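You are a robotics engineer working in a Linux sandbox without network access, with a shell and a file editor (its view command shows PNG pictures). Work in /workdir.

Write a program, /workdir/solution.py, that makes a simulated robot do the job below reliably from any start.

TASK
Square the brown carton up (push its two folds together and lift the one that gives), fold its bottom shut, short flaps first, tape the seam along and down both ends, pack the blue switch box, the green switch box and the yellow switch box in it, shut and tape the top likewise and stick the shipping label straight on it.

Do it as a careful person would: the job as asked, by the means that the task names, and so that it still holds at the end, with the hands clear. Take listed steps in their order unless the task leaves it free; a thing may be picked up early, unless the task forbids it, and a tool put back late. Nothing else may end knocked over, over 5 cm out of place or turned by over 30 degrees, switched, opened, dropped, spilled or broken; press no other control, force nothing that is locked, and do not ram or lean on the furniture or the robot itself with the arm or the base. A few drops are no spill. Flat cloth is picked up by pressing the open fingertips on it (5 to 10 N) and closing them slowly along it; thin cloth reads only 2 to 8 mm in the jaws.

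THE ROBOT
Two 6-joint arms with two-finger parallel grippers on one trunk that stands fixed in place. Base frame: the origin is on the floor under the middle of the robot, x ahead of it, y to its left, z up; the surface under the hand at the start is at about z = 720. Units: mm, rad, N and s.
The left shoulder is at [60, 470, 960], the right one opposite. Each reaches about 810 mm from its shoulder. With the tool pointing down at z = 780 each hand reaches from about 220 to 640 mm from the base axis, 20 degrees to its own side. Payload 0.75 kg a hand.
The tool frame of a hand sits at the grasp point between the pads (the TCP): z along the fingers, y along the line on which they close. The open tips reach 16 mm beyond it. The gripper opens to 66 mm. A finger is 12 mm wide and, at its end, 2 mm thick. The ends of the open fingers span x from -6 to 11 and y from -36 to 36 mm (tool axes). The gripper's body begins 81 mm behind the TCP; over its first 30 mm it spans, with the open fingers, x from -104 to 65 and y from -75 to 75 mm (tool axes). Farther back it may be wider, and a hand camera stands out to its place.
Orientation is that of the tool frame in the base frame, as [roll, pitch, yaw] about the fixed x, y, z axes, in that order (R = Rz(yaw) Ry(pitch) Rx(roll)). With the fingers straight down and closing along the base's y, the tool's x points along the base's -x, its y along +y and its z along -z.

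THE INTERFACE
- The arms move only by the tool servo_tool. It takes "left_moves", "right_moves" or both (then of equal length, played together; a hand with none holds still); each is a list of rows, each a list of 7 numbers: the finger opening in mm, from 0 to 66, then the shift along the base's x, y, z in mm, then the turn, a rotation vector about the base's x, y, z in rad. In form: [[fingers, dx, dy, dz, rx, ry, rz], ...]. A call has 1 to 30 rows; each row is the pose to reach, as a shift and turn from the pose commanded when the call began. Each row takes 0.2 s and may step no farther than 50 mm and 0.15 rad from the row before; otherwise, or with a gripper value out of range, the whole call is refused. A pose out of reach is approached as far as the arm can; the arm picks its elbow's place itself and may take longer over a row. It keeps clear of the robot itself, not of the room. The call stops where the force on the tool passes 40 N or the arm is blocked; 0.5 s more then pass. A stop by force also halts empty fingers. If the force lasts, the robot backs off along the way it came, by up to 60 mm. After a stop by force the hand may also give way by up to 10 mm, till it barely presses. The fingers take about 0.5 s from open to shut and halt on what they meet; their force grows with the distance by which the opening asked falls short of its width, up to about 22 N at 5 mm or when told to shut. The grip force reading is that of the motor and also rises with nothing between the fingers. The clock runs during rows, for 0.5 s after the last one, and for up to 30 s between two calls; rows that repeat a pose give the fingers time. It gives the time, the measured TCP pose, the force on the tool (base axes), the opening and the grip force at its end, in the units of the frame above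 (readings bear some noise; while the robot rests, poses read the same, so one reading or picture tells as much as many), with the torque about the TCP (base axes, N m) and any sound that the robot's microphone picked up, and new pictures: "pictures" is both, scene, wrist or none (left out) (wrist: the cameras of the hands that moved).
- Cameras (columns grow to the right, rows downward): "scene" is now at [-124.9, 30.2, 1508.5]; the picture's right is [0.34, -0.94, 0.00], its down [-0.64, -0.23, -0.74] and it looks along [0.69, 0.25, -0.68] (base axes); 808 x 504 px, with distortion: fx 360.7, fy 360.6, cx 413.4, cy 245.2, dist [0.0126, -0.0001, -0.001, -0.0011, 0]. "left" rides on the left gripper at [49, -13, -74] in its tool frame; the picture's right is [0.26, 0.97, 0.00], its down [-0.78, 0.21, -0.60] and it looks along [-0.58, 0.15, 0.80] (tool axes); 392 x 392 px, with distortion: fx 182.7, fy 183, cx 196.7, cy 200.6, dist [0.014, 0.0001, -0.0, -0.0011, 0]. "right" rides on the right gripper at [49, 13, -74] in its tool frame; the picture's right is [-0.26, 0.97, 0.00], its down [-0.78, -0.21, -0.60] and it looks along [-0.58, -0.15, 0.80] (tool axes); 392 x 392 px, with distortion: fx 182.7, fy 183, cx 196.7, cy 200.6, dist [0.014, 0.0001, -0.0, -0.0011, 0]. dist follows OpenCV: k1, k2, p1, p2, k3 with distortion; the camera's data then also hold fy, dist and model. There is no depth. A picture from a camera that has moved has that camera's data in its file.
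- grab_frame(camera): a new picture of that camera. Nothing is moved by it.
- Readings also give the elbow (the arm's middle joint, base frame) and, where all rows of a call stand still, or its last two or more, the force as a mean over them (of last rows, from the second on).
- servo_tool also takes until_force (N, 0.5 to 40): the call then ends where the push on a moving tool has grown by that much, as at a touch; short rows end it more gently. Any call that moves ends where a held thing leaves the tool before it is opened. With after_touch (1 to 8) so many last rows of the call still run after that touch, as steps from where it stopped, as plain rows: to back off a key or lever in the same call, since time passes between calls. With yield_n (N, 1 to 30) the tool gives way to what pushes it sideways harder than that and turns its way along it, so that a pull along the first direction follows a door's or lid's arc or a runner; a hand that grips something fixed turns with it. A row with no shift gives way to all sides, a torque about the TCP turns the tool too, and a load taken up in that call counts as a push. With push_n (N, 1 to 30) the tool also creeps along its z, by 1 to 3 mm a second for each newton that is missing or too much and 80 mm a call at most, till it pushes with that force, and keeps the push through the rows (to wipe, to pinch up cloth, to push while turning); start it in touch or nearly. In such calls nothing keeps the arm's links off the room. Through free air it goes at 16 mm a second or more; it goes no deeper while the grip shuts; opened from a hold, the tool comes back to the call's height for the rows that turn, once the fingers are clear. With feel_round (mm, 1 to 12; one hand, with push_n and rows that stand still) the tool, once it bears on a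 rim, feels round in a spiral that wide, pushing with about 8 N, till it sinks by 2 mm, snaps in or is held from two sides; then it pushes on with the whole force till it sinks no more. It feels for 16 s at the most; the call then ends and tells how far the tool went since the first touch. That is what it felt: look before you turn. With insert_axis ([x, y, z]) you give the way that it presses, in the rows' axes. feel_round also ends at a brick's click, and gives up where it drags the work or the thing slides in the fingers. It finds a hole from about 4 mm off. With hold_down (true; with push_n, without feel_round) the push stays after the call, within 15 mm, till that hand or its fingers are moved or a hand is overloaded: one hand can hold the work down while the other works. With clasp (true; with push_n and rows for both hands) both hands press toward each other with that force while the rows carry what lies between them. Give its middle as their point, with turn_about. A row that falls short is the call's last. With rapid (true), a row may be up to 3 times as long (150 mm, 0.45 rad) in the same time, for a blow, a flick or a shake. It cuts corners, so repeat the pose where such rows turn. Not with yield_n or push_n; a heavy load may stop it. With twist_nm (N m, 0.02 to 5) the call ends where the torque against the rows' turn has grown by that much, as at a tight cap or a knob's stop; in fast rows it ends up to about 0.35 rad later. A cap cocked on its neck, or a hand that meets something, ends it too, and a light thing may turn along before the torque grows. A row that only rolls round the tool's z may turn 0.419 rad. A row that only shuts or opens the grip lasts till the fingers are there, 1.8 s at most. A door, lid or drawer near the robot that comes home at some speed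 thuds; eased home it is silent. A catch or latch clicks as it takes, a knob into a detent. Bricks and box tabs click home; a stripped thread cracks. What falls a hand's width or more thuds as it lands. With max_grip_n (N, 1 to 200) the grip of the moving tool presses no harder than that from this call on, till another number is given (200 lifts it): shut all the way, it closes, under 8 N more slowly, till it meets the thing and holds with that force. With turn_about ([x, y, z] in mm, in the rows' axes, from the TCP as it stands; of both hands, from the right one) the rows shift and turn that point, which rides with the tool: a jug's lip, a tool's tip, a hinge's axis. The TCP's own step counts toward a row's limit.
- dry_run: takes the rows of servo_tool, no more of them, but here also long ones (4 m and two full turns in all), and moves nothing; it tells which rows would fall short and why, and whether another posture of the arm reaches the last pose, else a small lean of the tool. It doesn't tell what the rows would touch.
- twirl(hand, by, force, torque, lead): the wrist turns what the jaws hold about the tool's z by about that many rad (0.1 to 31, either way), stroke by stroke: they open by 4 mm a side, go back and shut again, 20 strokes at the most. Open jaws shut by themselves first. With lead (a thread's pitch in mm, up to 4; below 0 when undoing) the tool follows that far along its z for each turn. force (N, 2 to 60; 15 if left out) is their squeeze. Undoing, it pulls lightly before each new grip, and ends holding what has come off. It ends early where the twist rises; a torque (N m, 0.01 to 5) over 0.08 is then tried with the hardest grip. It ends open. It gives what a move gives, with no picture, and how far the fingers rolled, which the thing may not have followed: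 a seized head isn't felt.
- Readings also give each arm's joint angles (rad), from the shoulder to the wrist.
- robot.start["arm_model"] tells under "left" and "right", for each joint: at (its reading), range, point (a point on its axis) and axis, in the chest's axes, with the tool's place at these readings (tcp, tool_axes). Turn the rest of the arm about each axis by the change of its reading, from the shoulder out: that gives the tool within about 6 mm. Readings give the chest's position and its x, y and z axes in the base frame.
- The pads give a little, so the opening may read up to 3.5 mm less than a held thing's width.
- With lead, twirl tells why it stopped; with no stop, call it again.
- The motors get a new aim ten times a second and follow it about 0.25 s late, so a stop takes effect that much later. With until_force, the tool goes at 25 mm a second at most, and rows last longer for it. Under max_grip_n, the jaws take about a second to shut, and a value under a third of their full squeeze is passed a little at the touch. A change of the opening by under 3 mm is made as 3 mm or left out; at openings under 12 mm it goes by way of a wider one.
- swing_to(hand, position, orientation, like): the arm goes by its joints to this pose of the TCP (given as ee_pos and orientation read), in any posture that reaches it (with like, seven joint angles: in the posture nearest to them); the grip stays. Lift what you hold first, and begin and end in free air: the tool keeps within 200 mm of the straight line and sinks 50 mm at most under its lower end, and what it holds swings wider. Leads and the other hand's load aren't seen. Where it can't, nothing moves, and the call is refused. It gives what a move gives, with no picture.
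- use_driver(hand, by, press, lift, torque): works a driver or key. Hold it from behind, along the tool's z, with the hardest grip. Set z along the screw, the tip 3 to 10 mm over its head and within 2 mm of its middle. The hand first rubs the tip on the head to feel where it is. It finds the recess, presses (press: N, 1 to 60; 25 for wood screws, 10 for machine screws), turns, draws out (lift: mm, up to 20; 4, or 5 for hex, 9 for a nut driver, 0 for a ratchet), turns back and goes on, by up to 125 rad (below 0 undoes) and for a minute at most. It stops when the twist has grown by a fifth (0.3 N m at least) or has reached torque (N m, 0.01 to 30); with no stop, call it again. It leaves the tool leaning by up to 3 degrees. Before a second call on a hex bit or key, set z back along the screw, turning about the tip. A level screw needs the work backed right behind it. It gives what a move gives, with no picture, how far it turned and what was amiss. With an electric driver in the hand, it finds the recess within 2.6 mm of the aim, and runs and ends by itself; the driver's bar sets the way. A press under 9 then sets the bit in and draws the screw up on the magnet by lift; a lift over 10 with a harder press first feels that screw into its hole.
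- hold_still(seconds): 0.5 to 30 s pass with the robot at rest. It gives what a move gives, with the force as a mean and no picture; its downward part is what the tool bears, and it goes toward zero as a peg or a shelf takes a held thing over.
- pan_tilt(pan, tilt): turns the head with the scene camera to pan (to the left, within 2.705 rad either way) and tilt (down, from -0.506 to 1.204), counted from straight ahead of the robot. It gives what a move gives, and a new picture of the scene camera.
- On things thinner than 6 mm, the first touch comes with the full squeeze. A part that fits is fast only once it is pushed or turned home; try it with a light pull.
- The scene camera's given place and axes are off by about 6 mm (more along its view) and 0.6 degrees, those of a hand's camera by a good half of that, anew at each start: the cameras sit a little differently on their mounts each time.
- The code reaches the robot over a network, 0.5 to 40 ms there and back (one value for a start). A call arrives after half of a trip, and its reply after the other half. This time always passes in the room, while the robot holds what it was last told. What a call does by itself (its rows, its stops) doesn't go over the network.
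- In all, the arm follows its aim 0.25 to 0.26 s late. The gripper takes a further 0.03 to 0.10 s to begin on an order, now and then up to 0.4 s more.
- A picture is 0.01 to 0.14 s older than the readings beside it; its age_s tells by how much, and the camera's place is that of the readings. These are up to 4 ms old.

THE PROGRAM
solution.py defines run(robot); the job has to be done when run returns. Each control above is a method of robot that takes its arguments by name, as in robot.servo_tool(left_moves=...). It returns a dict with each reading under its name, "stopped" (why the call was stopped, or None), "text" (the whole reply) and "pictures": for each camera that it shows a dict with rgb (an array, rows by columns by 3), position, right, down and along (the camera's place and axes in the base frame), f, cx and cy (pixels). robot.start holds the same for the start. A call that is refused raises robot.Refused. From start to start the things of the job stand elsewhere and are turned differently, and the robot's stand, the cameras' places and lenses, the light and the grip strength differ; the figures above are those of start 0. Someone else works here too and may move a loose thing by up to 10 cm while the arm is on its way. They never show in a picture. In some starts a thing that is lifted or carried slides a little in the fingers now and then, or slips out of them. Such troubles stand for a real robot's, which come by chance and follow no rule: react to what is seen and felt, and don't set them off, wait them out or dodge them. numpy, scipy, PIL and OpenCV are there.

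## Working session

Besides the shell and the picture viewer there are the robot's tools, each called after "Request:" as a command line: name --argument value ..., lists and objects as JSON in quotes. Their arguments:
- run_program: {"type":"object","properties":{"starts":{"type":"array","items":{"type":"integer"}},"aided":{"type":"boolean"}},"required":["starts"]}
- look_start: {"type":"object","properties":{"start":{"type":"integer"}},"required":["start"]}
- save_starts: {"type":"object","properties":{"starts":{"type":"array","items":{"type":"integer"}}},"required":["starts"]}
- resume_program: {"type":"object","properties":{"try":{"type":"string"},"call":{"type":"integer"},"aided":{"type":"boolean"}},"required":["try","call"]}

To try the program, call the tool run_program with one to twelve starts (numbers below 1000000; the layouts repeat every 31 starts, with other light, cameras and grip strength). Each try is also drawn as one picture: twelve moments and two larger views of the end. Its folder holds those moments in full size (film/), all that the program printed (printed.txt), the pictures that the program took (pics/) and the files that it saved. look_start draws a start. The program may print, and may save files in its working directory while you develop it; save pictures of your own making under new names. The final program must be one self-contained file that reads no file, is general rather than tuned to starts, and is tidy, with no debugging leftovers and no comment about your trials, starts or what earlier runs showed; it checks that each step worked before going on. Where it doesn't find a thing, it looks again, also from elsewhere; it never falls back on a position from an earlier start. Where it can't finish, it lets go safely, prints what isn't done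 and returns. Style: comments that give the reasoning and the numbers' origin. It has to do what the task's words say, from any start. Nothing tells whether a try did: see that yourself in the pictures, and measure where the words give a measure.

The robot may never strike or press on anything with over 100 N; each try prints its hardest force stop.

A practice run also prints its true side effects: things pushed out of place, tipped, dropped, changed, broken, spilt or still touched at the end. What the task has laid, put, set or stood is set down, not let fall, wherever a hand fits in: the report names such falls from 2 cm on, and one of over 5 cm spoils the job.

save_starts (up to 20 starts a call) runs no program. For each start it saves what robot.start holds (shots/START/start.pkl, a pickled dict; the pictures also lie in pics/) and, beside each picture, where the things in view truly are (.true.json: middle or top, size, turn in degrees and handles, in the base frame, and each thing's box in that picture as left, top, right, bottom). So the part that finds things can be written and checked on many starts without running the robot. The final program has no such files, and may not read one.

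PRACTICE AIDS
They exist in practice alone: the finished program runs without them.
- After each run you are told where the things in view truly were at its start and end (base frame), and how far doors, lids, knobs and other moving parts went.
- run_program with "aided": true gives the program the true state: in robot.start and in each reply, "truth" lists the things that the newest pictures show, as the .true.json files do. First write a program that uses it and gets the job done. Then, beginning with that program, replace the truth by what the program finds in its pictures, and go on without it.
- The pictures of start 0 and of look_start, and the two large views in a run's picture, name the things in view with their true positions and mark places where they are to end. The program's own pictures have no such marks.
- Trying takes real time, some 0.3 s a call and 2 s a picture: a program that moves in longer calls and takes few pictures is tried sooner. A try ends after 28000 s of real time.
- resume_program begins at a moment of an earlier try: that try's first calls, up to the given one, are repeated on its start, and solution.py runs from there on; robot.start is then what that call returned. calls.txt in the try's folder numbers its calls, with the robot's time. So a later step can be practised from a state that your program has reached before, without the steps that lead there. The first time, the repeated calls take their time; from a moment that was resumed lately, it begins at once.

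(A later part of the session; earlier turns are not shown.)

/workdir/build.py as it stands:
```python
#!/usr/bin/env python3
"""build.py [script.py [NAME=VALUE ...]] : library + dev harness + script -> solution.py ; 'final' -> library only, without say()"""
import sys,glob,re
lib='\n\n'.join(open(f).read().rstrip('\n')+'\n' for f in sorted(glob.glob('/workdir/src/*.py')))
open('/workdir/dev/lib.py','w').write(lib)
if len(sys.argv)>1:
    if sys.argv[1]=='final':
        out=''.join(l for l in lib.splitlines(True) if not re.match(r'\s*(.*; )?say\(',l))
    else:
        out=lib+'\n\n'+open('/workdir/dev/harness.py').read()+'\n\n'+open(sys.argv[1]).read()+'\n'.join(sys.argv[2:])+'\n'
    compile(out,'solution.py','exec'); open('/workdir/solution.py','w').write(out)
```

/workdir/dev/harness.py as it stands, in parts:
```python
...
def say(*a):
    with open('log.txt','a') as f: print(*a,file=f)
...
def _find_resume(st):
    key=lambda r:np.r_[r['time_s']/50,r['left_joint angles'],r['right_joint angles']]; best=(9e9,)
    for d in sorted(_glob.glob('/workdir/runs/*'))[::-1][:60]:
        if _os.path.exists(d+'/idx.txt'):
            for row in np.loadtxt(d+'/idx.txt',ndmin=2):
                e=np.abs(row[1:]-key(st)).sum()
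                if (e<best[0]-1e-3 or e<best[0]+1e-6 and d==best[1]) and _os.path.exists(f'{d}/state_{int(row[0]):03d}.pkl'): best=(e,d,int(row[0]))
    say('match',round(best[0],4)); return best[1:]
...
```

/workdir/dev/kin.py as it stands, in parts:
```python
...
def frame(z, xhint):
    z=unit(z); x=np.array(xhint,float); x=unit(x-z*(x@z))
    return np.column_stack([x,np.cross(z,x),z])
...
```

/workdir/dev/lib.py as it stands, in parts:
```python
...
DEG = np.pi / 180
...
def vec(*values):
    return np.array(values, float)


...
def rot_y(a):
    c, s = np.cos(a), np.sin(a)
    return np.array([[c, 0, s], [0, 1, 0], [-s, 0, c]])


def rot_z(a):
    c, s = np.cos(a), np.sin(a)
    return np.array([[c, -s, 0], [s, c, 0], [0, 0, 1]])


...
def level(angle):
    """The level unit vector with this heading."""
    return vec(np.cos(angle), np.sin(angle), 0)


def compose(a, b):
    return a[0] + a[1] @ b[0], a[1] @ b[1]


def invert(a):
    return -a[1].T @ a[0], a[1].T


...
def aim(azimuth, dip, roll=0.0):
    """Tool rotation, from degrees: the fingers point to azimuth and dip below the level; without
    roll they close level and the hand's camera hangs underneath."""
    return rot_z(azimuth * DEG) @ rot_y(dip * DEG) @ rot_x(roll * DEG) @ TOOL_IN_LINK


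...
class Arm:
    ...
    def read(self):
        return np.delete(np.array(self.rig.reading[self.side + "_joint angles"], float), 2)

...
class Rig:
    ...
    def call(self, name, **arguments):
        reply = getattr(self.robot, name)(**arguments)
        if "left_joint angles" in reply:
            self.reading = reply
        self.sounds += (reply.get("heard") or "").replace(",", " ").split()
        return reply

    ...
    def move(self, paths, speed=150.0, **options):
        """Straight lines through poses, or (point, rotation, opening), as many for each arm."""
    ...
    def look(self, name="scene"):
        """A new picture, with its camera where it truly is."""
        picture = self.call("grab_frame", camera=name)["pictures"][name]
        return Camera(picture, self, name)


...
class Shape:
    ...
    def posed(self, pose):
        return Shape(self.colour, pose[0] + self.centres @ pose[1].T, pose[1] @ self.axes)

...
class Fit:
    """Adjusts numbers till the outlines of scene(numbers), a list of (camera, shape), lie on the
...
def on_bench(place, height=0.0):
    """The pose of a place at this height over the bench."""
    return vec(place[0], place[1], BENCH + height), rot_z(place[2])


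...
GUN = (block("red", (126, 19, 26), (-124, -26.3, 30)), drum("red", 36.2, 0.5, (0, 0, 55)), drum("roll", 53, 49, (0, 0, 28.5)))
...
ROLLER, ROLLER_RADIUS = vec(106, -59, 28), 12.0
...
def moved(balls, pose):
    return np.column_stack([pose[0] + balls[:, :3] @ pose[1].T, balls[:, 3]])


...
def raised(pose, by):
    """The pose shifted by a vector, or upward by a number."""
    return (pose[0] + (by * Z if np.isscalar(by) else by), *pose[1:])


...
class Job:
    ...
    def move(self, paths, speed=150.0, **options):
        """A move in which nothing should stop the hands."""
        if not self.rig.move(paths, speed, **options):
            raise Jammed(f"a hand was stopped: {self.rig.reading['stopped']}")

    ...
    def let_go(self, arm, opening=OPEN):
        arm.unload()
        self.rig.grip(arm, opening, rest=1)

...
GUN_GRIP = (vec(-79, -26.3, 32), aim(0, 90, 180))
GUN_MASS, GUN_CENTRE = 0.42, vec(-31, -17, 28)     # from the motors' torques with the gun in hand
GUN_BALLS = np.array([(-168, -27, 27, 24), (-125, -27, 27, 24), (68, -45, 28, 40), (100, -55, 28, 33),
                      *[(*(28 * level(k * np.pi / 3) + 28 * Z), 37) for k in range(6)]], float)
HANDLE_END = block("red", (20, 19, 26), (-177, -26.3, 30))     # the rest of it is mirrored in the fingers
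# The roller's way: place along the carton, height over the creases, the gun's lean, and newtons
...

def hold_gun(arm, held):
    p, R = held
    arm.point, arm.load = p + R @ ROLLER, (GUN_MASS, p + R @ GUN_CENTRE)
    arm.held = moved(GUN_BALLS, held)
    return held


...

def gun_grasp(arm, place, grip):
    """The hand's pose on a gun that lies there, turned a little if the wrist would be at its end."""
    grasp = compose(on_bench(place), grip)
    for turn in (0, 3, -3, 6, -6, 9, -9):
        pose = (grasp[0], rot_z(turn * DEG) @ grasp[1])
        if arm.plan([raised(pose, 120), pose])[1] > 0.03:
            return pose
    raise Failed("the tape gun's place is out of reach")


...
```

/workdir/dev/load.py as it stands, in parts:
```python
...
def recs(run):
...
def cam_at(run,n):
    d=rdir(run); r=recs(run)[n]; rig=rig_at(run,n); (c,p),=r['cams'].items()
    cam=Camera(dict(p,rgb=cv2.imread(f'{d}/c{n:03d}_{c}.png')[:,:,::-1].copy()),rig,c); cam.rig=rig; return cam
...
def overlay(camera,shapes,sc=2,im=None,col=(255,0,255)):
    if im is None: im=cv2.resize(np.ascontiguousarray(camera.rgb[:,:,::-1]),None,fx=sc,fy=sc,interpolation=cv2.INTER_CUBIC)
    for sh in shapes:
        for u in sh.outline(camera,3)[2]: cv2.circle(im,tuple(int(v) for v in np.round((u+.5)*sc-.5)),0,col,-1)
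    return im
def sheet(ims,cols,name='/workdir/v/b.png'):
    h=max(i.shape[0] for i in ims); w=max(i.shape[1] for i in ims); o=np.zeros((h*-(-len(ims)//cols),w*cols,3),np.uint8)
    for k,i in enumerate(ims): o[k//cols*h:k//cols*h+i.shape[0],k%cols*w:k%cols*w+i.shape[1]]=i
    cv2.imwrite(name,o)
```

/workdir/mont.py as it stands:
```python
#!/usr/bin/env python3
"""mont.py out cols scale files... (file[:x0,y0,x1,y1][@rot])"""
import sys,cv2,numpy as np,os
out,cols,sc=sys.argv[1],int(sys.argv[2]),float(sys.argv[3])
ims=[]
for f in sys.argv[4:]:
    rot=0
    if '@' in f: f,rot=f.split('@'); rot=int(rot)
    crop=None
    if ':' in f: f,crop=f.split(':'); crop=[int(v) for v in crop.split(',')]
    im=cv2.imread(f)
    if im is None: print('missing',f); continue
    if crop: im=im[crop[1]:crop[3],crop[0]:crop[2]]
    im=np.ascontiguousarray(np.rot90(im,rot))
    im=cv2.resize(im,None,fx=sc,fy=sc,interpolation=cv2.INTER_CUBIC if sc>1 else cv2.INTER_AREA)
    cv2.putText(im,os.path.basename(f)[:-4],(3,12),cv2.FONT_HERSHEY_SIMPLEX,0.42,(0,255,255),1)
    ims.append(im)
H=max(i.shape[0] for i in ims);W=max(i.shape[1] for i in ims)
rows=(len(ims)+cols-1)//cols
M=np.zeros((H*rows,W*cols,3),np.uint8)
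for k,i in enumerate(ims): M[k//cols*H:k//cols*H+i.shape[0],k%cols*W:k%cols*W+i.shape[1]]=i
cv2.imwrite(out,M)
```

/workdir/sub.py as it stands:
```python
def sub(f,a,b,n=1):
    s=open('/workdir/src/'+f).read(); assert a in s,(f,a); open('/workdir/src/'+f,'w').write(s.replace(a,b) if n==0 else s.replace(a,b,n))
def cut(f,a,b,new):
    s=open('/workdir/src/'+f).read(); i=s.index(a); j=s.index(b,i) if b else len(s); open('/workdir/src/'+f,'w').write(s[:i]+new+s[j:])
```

View /workdir/v/a.png

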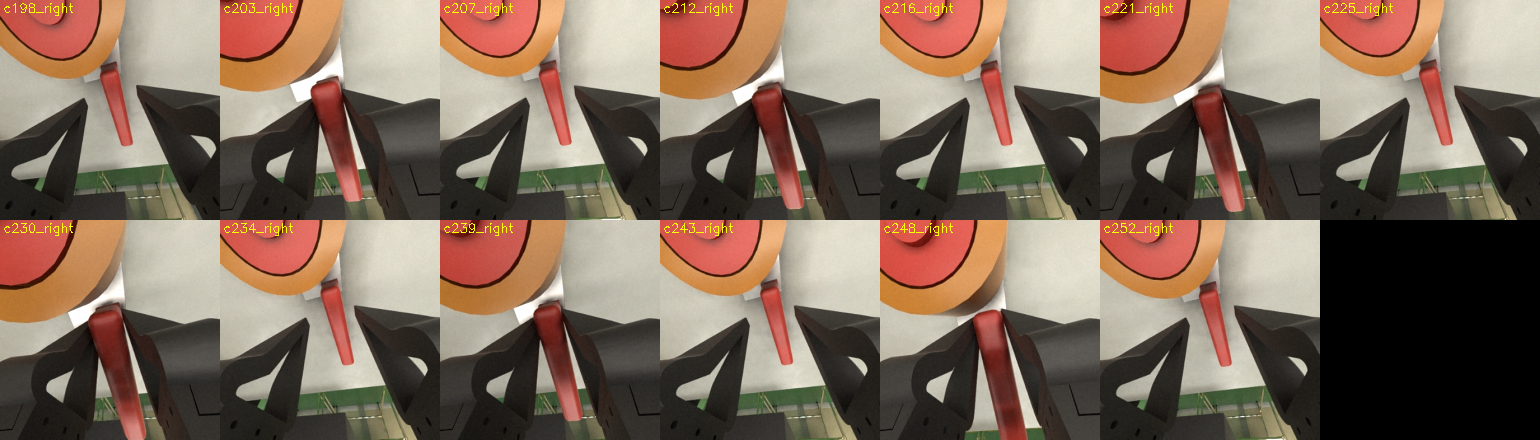

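```bash
cd /workdir; cat > dev/guntest.py <<'E'
SPY=()
def main(rig,job):
    arm=job.right
    truth=lambda: rig.truth['red tape gun']
    P=job.places['gun']
    for x,z,tilt in VARS:
        cam=rig.look('right'); P=Fit(lambda x: [(cam, part.posed(on_bench(x))) for part in GUN],P,(6,6,.1),(16,10,6,4,3),spacing=5).x
        grip=(vec(x,-26.3,z),rot_y(tilt*DEG)@aim(0,90,180))
        g=compose(on_bench(P),grip); out=[]; b=-14*level(P[2]); c0=vec(*truth()['centre'])
        try: job.move({arm:[raised(g,50*Z+b),raised(g,b)]},80,max_grip_n=200)
        except Failed as e: say('no',x,z,tilt,e); continue
        rig.grip(arm,27,rest=1); job.move({arm:[g]},25,rest=1)
        out.append(((vec(*truth()['centre'])-c0)@level(P[2])).round(1))
        rig.look('right')
        for f in (200,17):
            rig.grip(arm,0,rest=4,max_grip_n=f); hold_gun(arm,invert(grip))
            job.move({arm:[raised(g,50)]},40,rest=1); out.append((round(rig.reading['right_gripper_force']),truth()['tilt']))
            rig.call('hold_still',seconds=3); out.append(truth()['tilt']); t=truth()['tilt']
            if f==200: rig.look('right')
            job.move({arm:[raised(g,1)]},40,rest=1); job.let_go(arm,27.)
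            if t>10: break
        say('RES',x,z,tilt,out)
        job.move({arm:[raised(g,b)]},50); rig.grip(arm,46.)
        job.move({arm:[raised(g,50*Z+b),raised(compose(on_bench(P),GUN_GRIP),50)]},100,max_grip_n=200)
VARS=[(-62,24,-15),(-57,23,0),(-60,24,-8),(-64,24,-22)]
E
python3 build.py dev/guntest.py
```

```text
(no output)
```

Request:
resume_program --try "082_start19" --call 196 --aided true

```text
start 19: the program crashed; ended at 412 s after 0 calls; force stops 0; side effects: ship carton back bottom is still touched; ship carton front bottom is still touched; picture: runs/085_start19/film.png
truly, at the start (base frame, mm): brown carton middle [418.0, -219.0, 722.0], turned -100.0 degrees; blue switch box middle [342.0, -35.0, 743.0], turned 3.0 degrees; brown carton inside top [374.0, -212.0, 803.0], turned -100.0 degrees; green switch box middle [335.0, 62.0, 743.0], turned -1.0 degrees; yellow switch box middle [402.0, 139.0, 743.0], turned 8.0 degrees; shipping label middle [522.0, 21.0, 795.0], turned -92.0 degrees; brown carton back top flap middle [481.0, -392.0, 731.0], turned to 0.0 degrees (shut 90.0, open 0.0); brown carton back wall middle [391.0, -377.0, 731.0], turned to 178.0 degrees (shut 90.0, open 0.0); brown carton front top flap middle [508.0, -234.0, 722.0], turned to 0.0 degrees (shut 90.0, open 0.0); brown carton back bottom flap middle [301.0, -361.0, 731.0], turned to 0.0 degrees (shut 90.0, open 0.0); brown carton left top flap middle [509.0, -204.0, 728.0], turned to 0.0 degrees (shut 90.0, open 0.0); brown carton left wall middle [423.0, -189.0, 728.0], turned to 2.0 degrees (shut 90.0, open 0.0); label feeder middle [548.0, 20.0, 757.0], turned -92.0 degrees; brown carton front bottom flap middle [328.0, -204.0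, 722.0], turned to 0.0 degrees (shut 90.0, open 0.0); brown carton left bottom flap middle [337.0, -175.0, 728.0], turned to 0.0 degrees (shut 90.0, open 0.0); leaflet middle [772.0, -313.0, 853.0], turned -90.0 degrees
truly, at the end (base frame, mm): brown carton middle [331.0, -242.0, 851.0], turned -70.0 degrees; blue switch box middle [632.0, -206.0, 743.0], turned 54.0 degrees; brown carton inside top [407.0, -214.0, 896.0], turned -70.0 degrees; green switch box middle [335.0, 62.0, 743.0], turned -1.0 degrees; yellow switch box middle [402.0, 139.0, 743.0], turned 8.0 degrees; shipping label middle [522.0, 21.0, 795.0], turned -92.0 degrees; brown carton left bottom flap middle [383.0, -145.0, 898.0], turned to 90.0 degrees (shut 90.0, open 0.0); brown carton left wall middle [368.0, -107.0, 851.0], turned to 91.4 degrees (shut 90.0, open 0.0); brown carton back bottom flap middle [445.0, -196.0, 902.0], turned to 90.3 degrees (shut 90.0, open 0.0); red tape gun middle [527.0, -615.0, 749.0], turned 2.0 degrees; brown carton front bottom flap middle [369.0, -228.0, 902.0], turned to 90.3 degrees (shut 90.0, open 0.0); brown carton right bottom flap middle [430.0, -279.0, 898.0], turned to 90.0 degrees (shut 90.0, open 0.0); brown carton left top flap middle [368.0, -107.0, 764.0], turned to 0.0 degrees (shut 90.0, open 0.0); brown carton front top flap middle [331.0, -242.0, 760.0], turned to 1.2 degrees (shut 90.0, open 0.0); label feeder middle [548.0, 20.0, 757.0], turned -92.0 degrees; blue door switch middle [527.0, -1009.0, 738.0], turned -90.0 degrees
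truly, parts that move: brown carton back top flap turns from 90 (shut) to 0 (open) degrees: 0 at the start, 0 to 0 on the way, 0 at the end; brown carton back wall turns from 90 (shut) to 0 (open) degrees: 178 at the start, 178 to 178 on the way, 178 at the end; brown carton front top flap turns from 90 (shut) to 0 (open) degrees: 0 at the start, 0 to 1.2 on the way, 1.2 at the end; brown carton back bottom flap turns from 90 (shut) to 0 (open) degrees: 0 at the start, 0 to 90.3 on the way, 90.3 at the end; brown carton left top flap turns from 90 (shut) to 0 (open) degrees: 0 at the start, 0 to 0 on the way, 0 at the end; brown carton left wall turns from 90 (shut) to 0 (open) degrees: 2 at the start, 2 to 91.4 on the way, 91.4 at the end; brown carton front bottom flap turns from 90 (shut) to 0 (open) degrees: 0 at the start, 0 to 90.3 on the way, 90.3 at the end; brown carton left bottom flap turns from 90 (shut) to 0 (open) degrees: 0 at the start, 0 to 90 on the way, 90 at the end
Traceback (most recent call last):
  File "solution.py", line 2346, in run
    rig=DevRig(robot)
  File "solution.py", line 2299, in __init__
    s.first=[int(l.split()[2]) for l in open(d+'/log.txt') if l.startswith('== STEP') and int(l.split()[-1])<=s.n][-1]
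            ~~~~~~~~~~~~~~~~~~~~~~~~~~~~~~~~~~~~~~~~~~~~~~~~~~~~~~~~~~~~~~~~~~~~~~~~~~~~~~~~~~~~~~~~~~~~~~~~~~~~~~^^^^
IndexError: list index out of range
```

```bash
cd /workdir; grep -vE "T#|tight" runs/085_start19/log.txt | cut -c1-100 | head -60; python3 mont.py v/a.png 6 0.65 $(ls runs/085_start19/c*_right.png)
```

```text
match 0.0
resumed /workdir/runs/084_start19 198ls: cannot access 'runs/085_start19/c*_right.png': No such file or directory
Traceback (most recent call last):
  File "/workdir/mont.py", line 18, in <module>
    H=max(i.shape[0] for i in ims);W=max(i.shape[1] for i in ims)
ValueError: max() iterable argument is empty
```

```bash
cd /workdir; python3 - <<'E'
p='dev/harness.py'; s=open(p).read()
s=s.replace("for d in sorted(_glob.glob('/workdir/runs/*'))[::-1][:60]:","for d in sorted(_glob.glob('/workdir/runs/*'))[-90:]:")
s=s.replace("s.first=[int(l.split()[2]) for l in open(d+'/log.txt') if l.startswith('== STEP') and int(l.split()[-1])<=s.n][-1]","s.first=([0]+[int(l.split()[2]) for l in open(d+'/log.txt') if l.startswith('== STEP') and int(l.split()[-1])<=s.n])[-1]")
open(p,'w').write(s)
E
python3 build.py dev/guntest.py
```

```text
(no output)
```

Request:
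resume_program --try "082_start19" --call 196 --aided true

```text
start 19: the program ran to its end; ended at 488 s after 56 calls; force stops 0; side effects: ship carton back bottom is still touched; ship carton front bottom is still touched; picture: runs/086_start19/film.png
truly, at the start (base frame, mm): brown carton middle [418.0, -219.0, 722.0], turned -100.0 degrees; blue switch box middle [342.0, -35.0, 743.0], turned 3.0 degrees; brown carton inside top [374.0, -212.0, 803.0], turned -100.0 degrees; green switch box middle [335.0, 62.0, 743.0], turned -1.0 degrees; yellow switch box middle [402.0, 139.0, 743.0], turned 8.0 degrees; shipping label middle [522.0, 21.0, 795.0], turned -92.0 degrees; brown carton back top flap middle [481.0, -392.0, 731.0], turned to 0.0 degrees (shut 90.0, open 0.0); brown carton back wall middle [391.0, -377.0, 731.0], turned to 178.0 degrees (shut 90.0, open 0.0); brown carton front top flap middle [508.0, -234.0, 722.0], turned to 0.0 degrees (shut 90.0, open 0.0); brown carton back bottom flap middle [301.0, -361.0, 731.0], turned to 0.0 degrees (shut 90.0, open 0.0); brown carton left top flap middle [509.0, -204.0, 728.0], turned to 0.0 degrees (shut 90.0, open 0.0); brown carton left wall middle [423.0, -189.0, 728.0], turned to 2.0 degrees (shut 90.0, open 0.0); label feeder middle [548.0, 20.0, 757.0], turned -92.0 degrees; brown carton front bottom flap middle [328.0, -204.0, 722.0], turned to 0.0 degrees (shut 90.0, open 0.0); brown carton left bottom flap middle [337.0, -175.0, 728.0], turned to 0.0 degrees (shut 90.0, open 0.0); leaflet middle [772.0, -313.0, 853.0], turned -90.0 degrees
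truly, at the end (base frame, mm): brown carton middle [331.0, -242.0, 851.0], turned -70.0 degrees; blue switch box middle [632.0, -206.0, 743.0], turned 54.0 degrees; brown carton inside top [407.0, -214.0, 896.0], turned -70.0 degrees; green switch box middle [335.0, 62.0, 743.0], turned -1.0 degrees; yellow switch box middle [402.0, 139.0, 743.0], turned 8.0 degrees; shipping label middle [522.0, 21.0, 795.0], turned -92.0 degrees; brown carton left bottom flap middle [383.0, -145.0, 898.0], turned to 90.0 degrees (shut 90.0, open 0.0); brown carton left wall middle [368.0, -107.0, 851.0], turned to 91.4 degrees (shut 90.0, open 0.0); brown carton back bottom flap middle [445.0, -196.0, 902.0], turned to 90.3 degrees (shut 90.0, open 0.0); red tape gun middle [553.0, -614.0, 749.0], turned 2.0 degrees; brown carton front bottom flap middle [369.0, -228.0, 902.0], turned to 90.3 degrees (shut 90.0, open 0.0); brown carton right bottom flap middle [430.0, -279.0, 898.0], turned to 90.0 degrees (shut 90.0, open 0.0); brown carton left top flap middle [368.0, -107.0, 764.0], turned to 0.0 degrees (shut 90.0, open 0.0); brown carton front top flap middle [331.0, -242.0, 760.0], turned to 1.2 degrees (shut 90.0, open 0.0); label feeder middle [548.0, 20.0, 757.0], turned -92.0 degrees; blue door switch middle [527.0, -1009.0, 738.0], turned -90.0 degrees
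truly, parts that move: brown carton back top flap turns from 90 (shut) to 0 (open) degrees: 0 at the start, 0 to 0 on the way, 0 at the end; brown carton back wall turns from 90 (shut) to 0 (open) degrees: 178 at the start, 178 to 178 on the way, 178 at the end; brown carton front top flap turns from 90 (shut) to 0 (open) degrees: 0 at the start, 0 to 1.2 on the way, 1.2 at the end; brown carton back bottom flap turns from 90 (shut) to 0 (open) degrees: 0 at the start, 0 to 90.3 on the way, 90.3 at the end; brown carton left top flap turns from 90 (shut) to 0 (open) degrees: 0 at the start, 0 to 0 on the way, 0 at the end; brown carton left wall turns from 90 (shut) to 0 (open) degrees: 2 at the start, 2 to 91.4 on the way, 91.4 at the end; brown carton front bottom flap turns from 90 (shut) to 0 (open) degrees: 0 at the start, 0 to 90.3 on the way, 90.3 at the end; brown carton left bottom flap turns from 90 (shut) to 0 (open) degrees: 0 at the start, 0 to 90 on the way, 90 at the end
```

```bash
cd /workdir; grep -vE "T#|tight" runs/086_start19/log.txt | cut -c1-100 | head -60; python3 mont.py v/a.png 6 0.65 $(ls runs/086_start19/c*_right.png)
```

```text
match 0.0
resumed /workdir/runs/082_start19 197
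#199  R 507 -627 728 e -1 1 -1 a0 F -2 1 1 w50 |  
#200  R 507 -628 728 e -1 1 -1 a0 F -1 1 2 w27 |  
#201  R 520 -628 728 e -2 0 -1 a0 F -5 2 2 w27 |  
#203  R 521 -628 729 e -1 0 -1 a0 F -4 2 1 w22 |  
#204  R 524 -629 783 e 1 -1 4 a1 F 0 -1 -7 w22 |  
#207  R 523 -628 730 e 0 -1 0 a0 F -2 1 -1 w22 |  
#208 let_go R 524 -628 731 e 2 -1 0 a0 F 0 1 0 w27 |  
RES -62 24 -15 [np.float64(0.0), (21, 19), 20]
#209  R 509 -629 729 e 1 -0 0 a0 F 4 -1 -3 w27 |  
#210  R 509 -628 729 e 1 0 0 a0 F 4 -2 -2 w46 |  
#211  R 500 -629 785 e -1 -1 -1 a0 F -4 2 0 w46 |  
#213  R 511 -627 725 e -3 1 -2 a0 F -4 1 1 w46 |  
#214  R 511 -628 724 e -3 -0 -3 a0 F -4 1 2 w27 |  
#215  R 526 -630 727 e -2 -2 0 a0 F -6 1 1 w27 |  
#217  R 526 -629 726 e -2 -2 -1 a0 F -4 1 4 w22 |  
#218  R 528 -628 780 e 0 -1 3 a0 F 1 -0 -6 w22 |  
#221  R 526 -627 728 e -1 0 -0 a0 F -4 0 -0 w22 |  
#222 let_go R 528 -628 727 e 0 -0 -1 a0 F -2 1 2 w27 |  
RES -57 23 0 [np.float64(11.9), (21, 18), 18]
#223  R 514 -629 726 e 0 -1 -1 a0 F 5 -2 -3 w27 |  
#224  R 514 -629 727 e 0 -1 -0 a0 F 5 -2 -1 w46 |  
#225  R 508 -628 786 e 2 0 -0 a0 F 4 -1 -3 w46 |  
#227  R 521 -627 728 e 0 0 -1 a0 F 1 -0 2 w46 |  
#228  R 522 -628 728 e 1 -0 -1 a0 F 2 0 0 w27 |  
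#229  R 535 -627 728 e 0 0 -1 a0 F -4 2 1 w27 |  
#231  R 535 -627 728 e -0 -0 -1 a0 F -4 2 3 w22 |  
#232  R 535 -627 781 e 0 -1 2 a0 F 0 -1 -6 w22 |  
#235  R 535 -626 730 e 0 0 0 a0 F -3 1 -0 w22 |  
#236 let_go R 537 -626 730 e 2 0 0 a0 F -1 1 1 w27 |  
RES -60 24 -8 [np.float64(0.0), (21, 18), 19]
#237  R 521 -628 728 e 0 -0 -0 a0 F 4 -1 -2 w27 |  
#238  R 521 -628 728 e 0 -0 -0 a0 F 5 -2 -2 w46 |  
#239  R 514 -629 786 e -0 -1 -0 a0 F -4 1 -0 w46 |  
#241  R 528 -626 729 e -1 1 -1 a0 F -3 1 2 w46 |  
#242  R 530 -627 730 e 1 -0 0 a0 F -2 -0 1 w27 |  
#243  R 541 -627 729 e -2 -1 -1 a0 F -5 1 1 w27 |  
#245  R 541 -627 729 e -2 -1 -1 a0 F -4 2 2 w22 |  
#246  R 542 -626 782 e -0 0 2 a0 F 1 -0 -6 w22 |  
#249  R 544 -628 731 e 1 -2 0 a0 F -5 1 0 w22 |  
#250 let_go R 546 -629 732 e 3 -2 1 a1 F -2 1 0 w27 |  
RES -64 24 -22 [np.float64(0.0), (21, 19), 19]
#251  R 529 -627 730 e 1 -0 0 a0 F 4 -1 -2 w27 |  
#252  R 529 -627 729 e -0 0 -1 a0 F 4 -1 -3 w46 |  
#253  R 521 -628 786 e -1 -1 -0 a0 F -4 2 1 w46 |  
calls 253 sim 488 real 157 cpu 2
```

View /workdir/v/a.png

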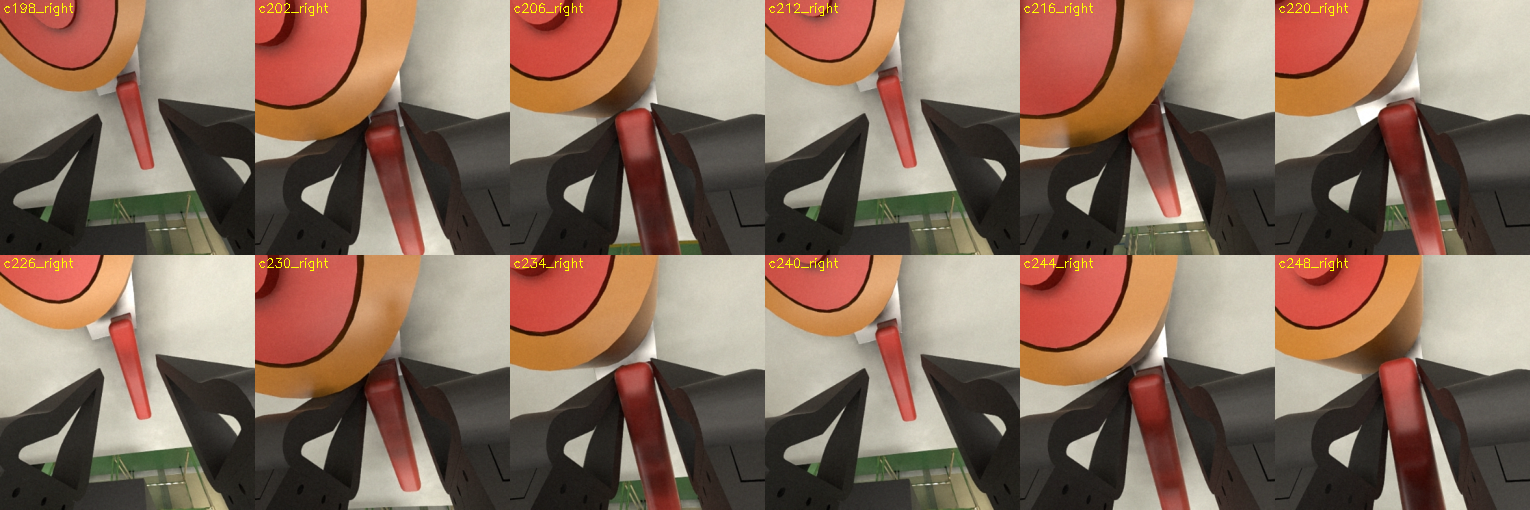

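```bash
cd /workdir; cat src/e_find.py | sed -n 1,174p
```

```text
# ----------------------------------------------------------------------------------------------
# Finding things anywhere on the bench: templates are slid over a view from straight above.
# ----------------------------------------------------------------------------------------------
AREA = ((120.0, 820.0), (-860.0, 560.0))       # x and y of all the bench that a hand can reach


def from_above(camera, name, height, cell):
    xs, ys = (np.arange(*span, cell) for span in AREA)
    return camera.at(name, np.stack([*np.meshgrid(xs, ys, indexing="ij"), np.full((len(xs), len(ys)), height)], -1))


def search(layers, template, radius, cell, angles):
    """Best (x, y, heading) and score.  template(u, v) gives a weight for each layer."""
    half = int(radius / cell)
    dx, dy = np.meshgrid(*[np.arange(-half, half + 1) * cell] * 2, indexing="ij")
    best = (-np.inf, None)
    for angle in angles:
        c, s = np.cos(angle), np.sin(angle)
        total = sum(cv2.filter2D(layer, -1, weights.astype(np.float32), borderType=cv2.BORDER_CONSTANT)
                    for layer, weights in zip(layers, template(c * dx + s * dy, c * dy - s * dx)))
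        i, j = np.unravel_index(np.argmax(total), total.shape)
        if total[i, j] > best[0]:
            best = (float(total[i, j]), vec(AREA[0][0] + i * cell, AREA[1][0] + j * cell, angle))
    return best[1], best[0]


def rectangle(u, v, length, width):
    return ((np.abs(u) < length / 2) & (np.abs(v) < width / 2)).astype(float)


def mean_of(mask):
    return mask / max(mask.sum(), 1)


def flat_shape(place):
    return Carton("lying", place, FOLDED).shape()


def find_flat_carton(camera):
    """The place of the folded carton, or None."""
    cell, length, width = 5.0, LENGTH + WIDTH, 2 * (LONG_CREASE + FLAP)

    def template(u, v):
        inside = rectangle(u, v, length, width)
        return [(2 * inside - rectangle(u, v, length + 40, width + 40)) / inside.sum()]

    middle, score = search([from_above(camera, "votes", BENCH + 10, cell)], template, 265, cell, np.arange(0, 180, 3) * DEG)
    if score < 0.5:
        return None
    fits = []
    for angle in (middle[2], middle[2] - np.pi):
        place = Fit(lambda x: [(camera, flat_shape(x))], vec(*middle[:2], angle), (10, 10, 0.05), (8, 5, 3)).x
        # The dark slots between the flaps lie 30 mm off the middle, and tell one end from the other.
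        p, R = on_bench(place, 12)
        ys = np.r_[-125:-55:4, 55:125:4]
        light = camera.at("light", p + np.array([[(x, y, 0) for y in ys] for x in np.arange(-46.0, -13)]) @ R.T).mean(1)
        fits.append((light.min() / np.median(light), place))
    return min(fits, key=lambda f: f[0])[1]


def find_box(camera, colour, lift=0.0):
    """The place of a switch box so high over the bench, or None: a coloured top with a pale label."""
    cell, top = 3.0, BENCH + lift + BOX[2]
    coloured = from_above(camera, colour, top, cell)
    light = from_above(camera, "light", top, cell)
    pale = (np.linalg.norm(from_above(camera, "hue", top, cell) - 0.05, axis=-1) < 0.3) & (light > 90)

    def template(u, v):
        face, label = rectangle(u, v, BOX[0], BOX[1]), rectangle(u, v, 80, 40)
        ends = face * (np.abs(u) > 42)
        round_ = rectangle(u, v, BOX[0] + 40, BOX[1] + 40) - rectangle(u, v, BOX[0] + 8, BOX[1] + 8)
        return [mean_of(ends) + 0.4 * mean_of(face - label - ends > 0) - 0.6 * mean_of(label) - 0.8 * mean_of(round_),
                0.3 * mean_of(label) - 0.3 * mean_of(ends)]

    place, score = search([coloured, pale.astype(np.float32)], template, 95, cell, np.arange(0, 180, 6) * DEG)
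    if score < 0.45:
        return None
    return Fit(lambda x: [(camera, box_shape(colour, x, lift))], place, (6, 6, 0.08), (4, 3, 3), spacing=5).x


def find_gun(camera):
    """The place of the tape gun on the bench, or None: a red core, and a red handle lower down."""
    cell = 4.0

    def template(u, v):
        radius, handle = np.hypot(u, v), rectangle(u + 125, v + 27, 110, 20)
        return [0.5 * mean_of(radius < 34) - 0.3 * mean_of((radius > 44) & (radius < 60)),
                0.5 * mean_of(handle) - 0.3 * mean_of(rectangle(u + 125, v + 27, 110, 70) - handle)]

    layers = [from_above(camera, "red", BENCH + height, cell) for height in (53, 34)]
    place, score = search(layers, template, 200, cell, np.arange(0, 360, 6) * DEG)
    if score < 0.45:
        return None
    return Fit(lambda x: [(camera, part.posed(on_bench(x))) for part in GUN], place, (6, 6, 0.06), (5, 4, 3), spacing=5).x


def find_label(camera):
    """The place of the label on its black feeder, or None.  The feeder hands it toward the robot."""
    cell = 3.0
    light, white = (from_above(camera, name, FEEDER_TOP, cell) for name in ("light", "white"))
    black = np.clip(3 - 4.5 * light / np.median(light), 0, 1)

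    def template(u, v):
        label = rectangle(u, v, *LABEL[:2])
        feeder = rectangle(u - 15, v, 140, 114) * (1 - rectangle(u, v, *LABEL[:2] + 8))
        return [0.5 * mean_of(label), mean_of(feeder) - 0.7 * mean_of(label)]

    place, score = search([white, black], template, 110, cell, np.arange(-80, 81, 5) * DEG)
    if score < 0.8:
        return None
    return Fit(lambda x: [(camera, LABEL_SHAPE.posed(on_bench(x)))], place, (5, 5, 0.06), (3, 3, 2), spacing=4).x


def find_thing(camera, name):
    return find_gun(camera) if name == "gun" else find_label(camera) if name == "label" else find_box(camera, name)


def filled(camera, shape):
    """The share of the outline that has the shape's colour just inside, where the black robot does not hide it."""
    _, _, pixels, normals = shape.outline(camera, 4)
    inside = pixels[:, None] - normals[:, None] * vec(2, 4, 6)[:, None]
    inside = inside[(camera.sample("light", inside) > 55).all(1)] if len(pixels) else ()
    return float((camera.sample(shape.colour, inside) > 0.35).any(1).mean()) if len(inside) > 8 else 0.0


def bulk_of(name, place):
    return box_shape(name, place) if name in BOXES else (GUN_BULK if name == "gun" else FEEDER_BULK).posed(on_bench(place))


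# ----------------------------------------------------------------------------------------------
# Finding the opened carton again near where it should be.
# ----------------------------------------------------------------------------------------------
def agreement(camera, shape, shifts=np.zeros((1, 3))):
    """For each shift of the shape, from -1 to 1: is it brown inside its outline, and not outside?"""
    blocks, places, pixels, normals = shape.outline(camera, 12)
    if len(pixels) < 10:
        return np.full(len(shifts), -1.0)
    edge = camera.project(shape.points(blocks, places) + shifts[:, None])
    return sum(camera.sample("votes", edge - way * normals) - camera.sample("votes", edge + way * normals)
               for way in (3, 9)).mean(1) / 4


def refit(cameras, carton, corner=0.0, flaps=0.0, place=(10, 10, 0.08), reaches=(9, 6, 4, 3)):
    """The carton fitted to pictures, and the fit; the arguments tell how far its numbers may be off."""
    def state(x):
        return carton.changed(place=x[:3], corner=x[3], flaps=x[4:])

    start = np.r_[carton.place, carton.corner, carton.flaps]
    spread = np.r_[place, corner, np.broadcast_to(flaps, 8)]
    free = np.eye(len(start))[spread > 0]

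    def scene(x):
        shape = state(start + x @ free).shape()
        return [(camera, shape) for camera in cameras]

    fit = Fit(scene, np.zeros(len(free)), spread[spread > 0], reaches, spacing=6)
    return state(start + fit.x @ free), fit


def find_carton(camera, carton, corners=None, flaps=0.0, within=130.0, turn=40):
    """The carton, looked for within so many mm and degrees of where it was, or None.  `corners`
    are the corner angles to try, if that angle is unknown."""
    steps = np.arange(-within, within + 1, 13.0)
    shifts = np.array([(x, y, 0) for x in steps for y in steps])
    guesses = []
    for corner in corners or [carton.corner]:
        for angle in np.arange(-turn, turn + 1, 8) * DEG:
            guess = carton.changed(place=carton.place + angle * Z, corner=corner)
            scores = agreement(camera, guess.shape(), shifts)
            guesses.append((scores.max(), guess.changed(place=guess.place + shifts[scores.argmax()])))
    best = [guess for _, guess in sorted(guesses, key=lambda g: -g[0])[:4]]
    found, fit = max((refit([camera], guess, 0.2 * bool(corners), flaps) for guess in best), key=lambda f: f[1].share)
    found.share = fit.share
    return found if fit.share > 0.6 else None
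```

```bash
cd /workdir; python3 - <<'E'
from sub import *
cut('k_tape','def hold_gun','def gun_grasp','''def held_gun(slide=0.0, sink=0.0, droop=0.0, twist=0.0):
    """The gun's pose in the tool's frame.  It can slide between the pads and droop about their
    lower end, and the fingers give to a twist."""
    R = rot_y(-droop) @ rot_z(twist)
    return compose((vec(slide, 0, sink) + 10 * (Z - R @ Z), R), invert(GUN_GRIP))


def hold_gun(arm, *moves):
    p, R = held = held_gun(*moves)
    arm.point, arm.load = p + R @ ROLLER, (GUN_MASS, p + R @ GUN_CENTRE)
    arm.held = np.vstack([moved(GUN_BALLS, held_gun(droop=droop)) for droop in DROOPS[::2]])
    return held


def gun_in_hand(job):
    """How the gun has moved in the right hand, as that hand's camera sees it: held_gun's arguments."""
    arm, camera = job.right, job.rig.look("right")

    def scene(x):
        return [(camera, part.posed(compose(arm.pose, held_gun(*x)))) for part in (GUN[1], HANDLE_END)]

    fits = [Fit(scene, (0, 0, droop, 0), (8, 4, 0.15, 0.05), (40, 28, 20, 15, 15), spacing=3) for droop in DROOPS]
    fit = max(fits, key=lambda f: (np.abs(f.misses) < 2.5).sum())
    say('      gun',fit.x/(1,1,DEG,DEG),[(round(f.x[2]/DEG),int((np.abs(f.misses) < 2.5).sum()),f.expected) for f in fits])
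    hold_gun(arm, *fit.x)
    return fit.x


''')
sub('k_tape','HANDLE_END = block','DROOPS = np.linspace(0, 52, 5) * DEG   # in a weak grip it droops till the handle meets the palm\nHANDLE_END = block')
E
python3 build.py; cd dev; cat > t3.py <<'E'
from load import *
import lib,time
lib.say=print
ims=[]
for run,n in [('082_start19',n) for n in(203,216,229,239)]+[('082_start22',126),('084',203),('084',248),('086',206)]+[('082_start22',int(f[-13:-10])) for f in sorted(glob.glob('/workdir/runs/082_start22/c*_right.png')) if recs('082_start22')[int(f[-13:-10])]['where'].endswith('gun_in_hand')][1:5]:
    cam=cam_at(run,n); job=Job(cam.rig); cam.rig.look=lambda name,cam=cam:cam
    t=cam.rig.truth.get('red tape gun'); arm=job.right
    x=gun_in_hand(job); G=compose(arm.pose,held_gun(*x))
    print(run,n,'truth',t and (t['centre'],t['yaw'],t['tilt']),'est',G[0]+G[1]@vec(-50.3,-13.6,29),round(np.arccos(G[1][2,2])/DEG))
    ims.append(cv2.resize(overlay(cam,[p.posed(G) for p in GUN],1),None,fx=.66,fy=.66))
sheet(ims,6)
E
python3 t3.py
```

```text
      gun [ 0.5  0.2 -3.8  1.4] 0.13 0.3333333333333333 7.09693652967135Traceback (most recent call last):
  File "<stdin>", line 2, in <module>
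  File "/workdir/sub.py", line 4, in cut
    s=open('/workdir/src/'+f).read(); i=s.index(a); j=s.index(b,i) if b else len(s); open('/workdir/src/'+f,'w').write(s[:i]+new+s[j:])
      ~~~~^^^^^^^^^^^^^^^^^^^
FileNotFoundError: [Errno 2] No such file or directory: '/workdir/src/k_tape'
Traceback (most recent call last):
  File "/workdir/dev/t3.py", line 8, in <module>
    x=gun_in_hand(job); G=compose(arm.pose,held_gun(*x))
                                           ^^^^^^^^
NameError: name 'held_gun' is not defined. Did you mean: 'hold_gun'?
```

View /workdir/v/b.png

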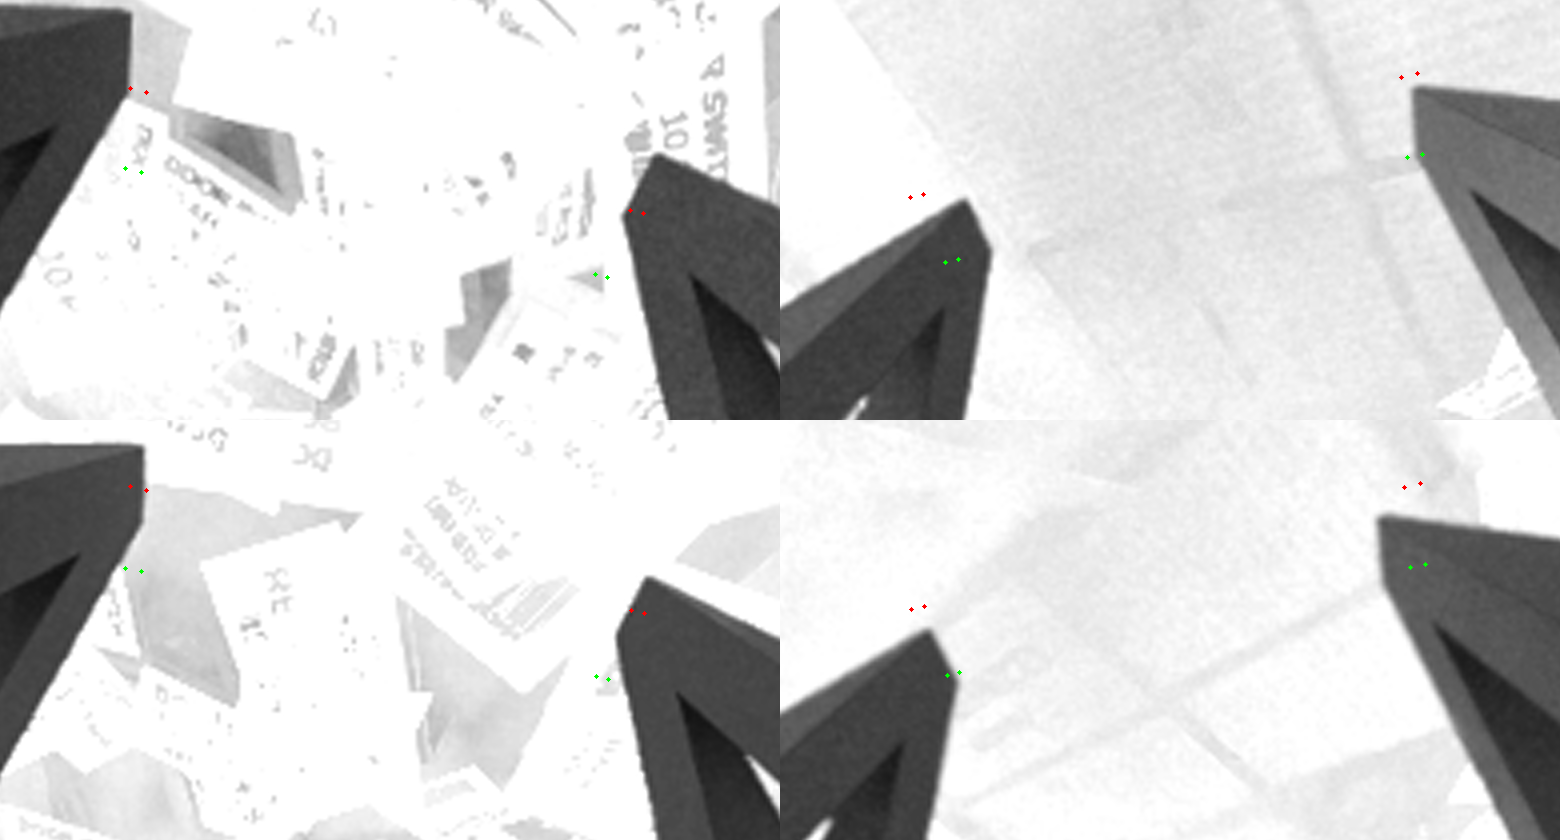

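```bash
cd /workdir; cat > sub.py <<'E'
def _p(f): return '/workdir/src/'+f+('' if f.endswith('.py') else '.py')
def sub(f,a,b):
    s=open(_p(f)).read(); assert s.count(a)==1,(s.count(a),a[:60]); open(_p(f),'w').write(s.replace(a,b))
def cut(f,a,b,new):
    s=open(_p(f)).read(); i=s.index(a); j=s.index(b,i) if b else len(s); open(_p(f),'w').write(s[:i]+new+s[j:])
E
python3 - <<'E'
from sub import *
cut('k_tape','def hold_gun','def gun_grasp','''def held_gun(slide=0.0, sink=0.0, droop=0.0, twist=0.0):
    """The gun's pose in the tool's frame.  It can slide between the pads and droop about their
    lower end, and the fingers give to a twist."""
    R = rot_y(-droop) @ rot_z(twist)
    return compose((vec(slide, 0, sink) + 10 * (Z - R @ Z), R), invert(GUN_GRIP))


def hold_gun(arm, *moves):
    p, R = held = held_gun(*moves)
    arm.point, arm.load = p + R @ ROLLER, (GUN_MASS, p + R @ GUN_CENTRE)
    arm.held = np.vstack([moved(GUN_BALLS, held_gun(droop=droop)) for droop in DROOPS[::2]])
    return held


def gun_in_hand(job):
    """How the gun has moved in the right hand, as that hand's camera sees it: held_gun's arguments."""
    arm, camera = job.right, job.rig.look("right")

    def scene(x):
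        return [(camera, part.posed(compose(arm.pose, held_gun(*x)))) for part in (GUN[1], HANDLE_END)]

    fits = [Fit(scene, (0, 0, droop, 0), (8, 4, 0.15, 0.05), (40, 28, 20, 15, 15), spacing=3) for droop in DROOPS]
    fit = max(fits, key=lambda f: (np.abs(f.misses) < 2.5).sum())
    say('      gun',fit.x/(1,1,DEG,DEG),[(round(f.x[2]/DEG),int((np.abs(f.misses) < 2.5).sum()),f.expected) for f in fits])
    hold_gun(arm, *fit.x)
    return fit.x


''')
sub('k_tape','HANDLE_END = block','DROOPS = np.linspace(0, 52, 5) * DEG   # in a weak grip it droops till the handle meets the palm\nHANDLE_END = block')
E
python3 build.py; cd dev; python3 t3.py
```

```text
      gun [-0.2  0.1 53.1 -0.2] [(3, 12, 52), (17, 13, 54), (38, 22, 46), (53, 39, 46), (53, 38, 40)]
082_start19 203 truth ([551.0, -500.0, 937.0], 51.0, 118) est [ 553.7 -503.8  948.1] 118
      gun [-1.9  2.6 28.2  3.1] [(22, 24, 55), (28, 30, 46), (31, 28, 45), (40, 29, 41), (42, 27, 38)]
082_start19 216 truth ([547.0, -501.0, 935.0], 66.0, 111) est [ 550.1 -504.3  947.9] 106
      gun [-1.   1.1 29.1  2.9] [(23, 25, 56), (27, 26, 45), (29, 27, 45), (38, 27, 38), (41, 25, 36)]
082_start19 229 truth ([547.0, -501.0, 935.0], 66.0, 111) est [ 549.  -504.9  948.3] 106
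      gun [ 2.7  0.7 35.1 -6.2] [(4, 17, 51), (11, 20, 53), (19, 22, 54), (35, 26, 40), (38, 23, 34)]
082_start19 239 truth ([464.0, -357.0, 1041.0], -16.0, 100) est [ 464.8 -346.3 1056.1] 98
      gun [0.2 1.6 1.8 0.1] [(2, 19, 50), (2, 19, 50), (16, 5, 51), (38, 2, 28), (51, 2, 34)]
082_start22 126 truth ([530.0, -500.0, 932.0], 112.0, 90) est [ 546.3 -504.6  945.1] 91
      gun [-0.6  1.4 14.9 -0.1] [(15, 40, 55), (15, 40, 55), (18, 30, 56), (23, 25, 46), (49, 2, 39)]
084 203 truth ([529.0, -615.0, 783.0], 2.0, 14) est [ 528.4 -615.   784.6] 15
      gun [-8.7  3.6 20.5  0.3] [(21, 35, 61), (24, 34, 53), (27, 33, 49), (29, 31, 45), (32, 30, 41)]
084 248 truth ([540.0, -624.0, 786.0], 1.0, 15) est [ 543.9 -624.3  784.8] 5
      gun [-5.8  3.2 14.3  0.7] [(14, 28, 58), (18, 28, 59), (23, 27, 48), (25, 26, 45), (58, 9, 64)]
086 206 truth ([535.0, -615.0, 795.0], 2.0, 20) est [ 543.7 -614.9  791.9] 1
      gun [ 1.6 -0.5  0.3  1.7] [(0, 31, 49), (1, 25, 49), (23, 1, 39), (37, 1, 26), (52, 1, 36)]
082_start22 150 truth ([314.0, 20.0, 1113.0], -69.0, 89) est [ 311.1   34.1 1120. ] 89
      gun [-0.3  2.4  3.2 -0. ] [(2, 17, 50), (3, 20, 50), (14, 9, 53), (38, 2, 30), (52, 1, 30)]
082_start22 183 truth ([533.0, -500.0, 933.0], 112.0, 90) est [ 550.1 -503.8  945.7] 92
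      gun [ 0.9 -0.3  1.4  1.8] [(1, 29, 49), (3, 22, 49), (25, 7, 51), (39, 1, 30), (53, 1, 37)]
082_start22 206 truth ([316.0, 21.0, 1115.0], -68.0, 90) est [ 313.2   35.1 1121.6] 90
      gun [ 0.4  2.2  0.7 -0.3] [(1, 18, 50), (8, 7, 50), (24, 2, 38), (38, 2, 28), (49, 1, 21)]
082_start22 458 truth ([527.0, -469.0, 854.0], 114.0, 90) est [ 540.8 -473.5  867.3] 90
```

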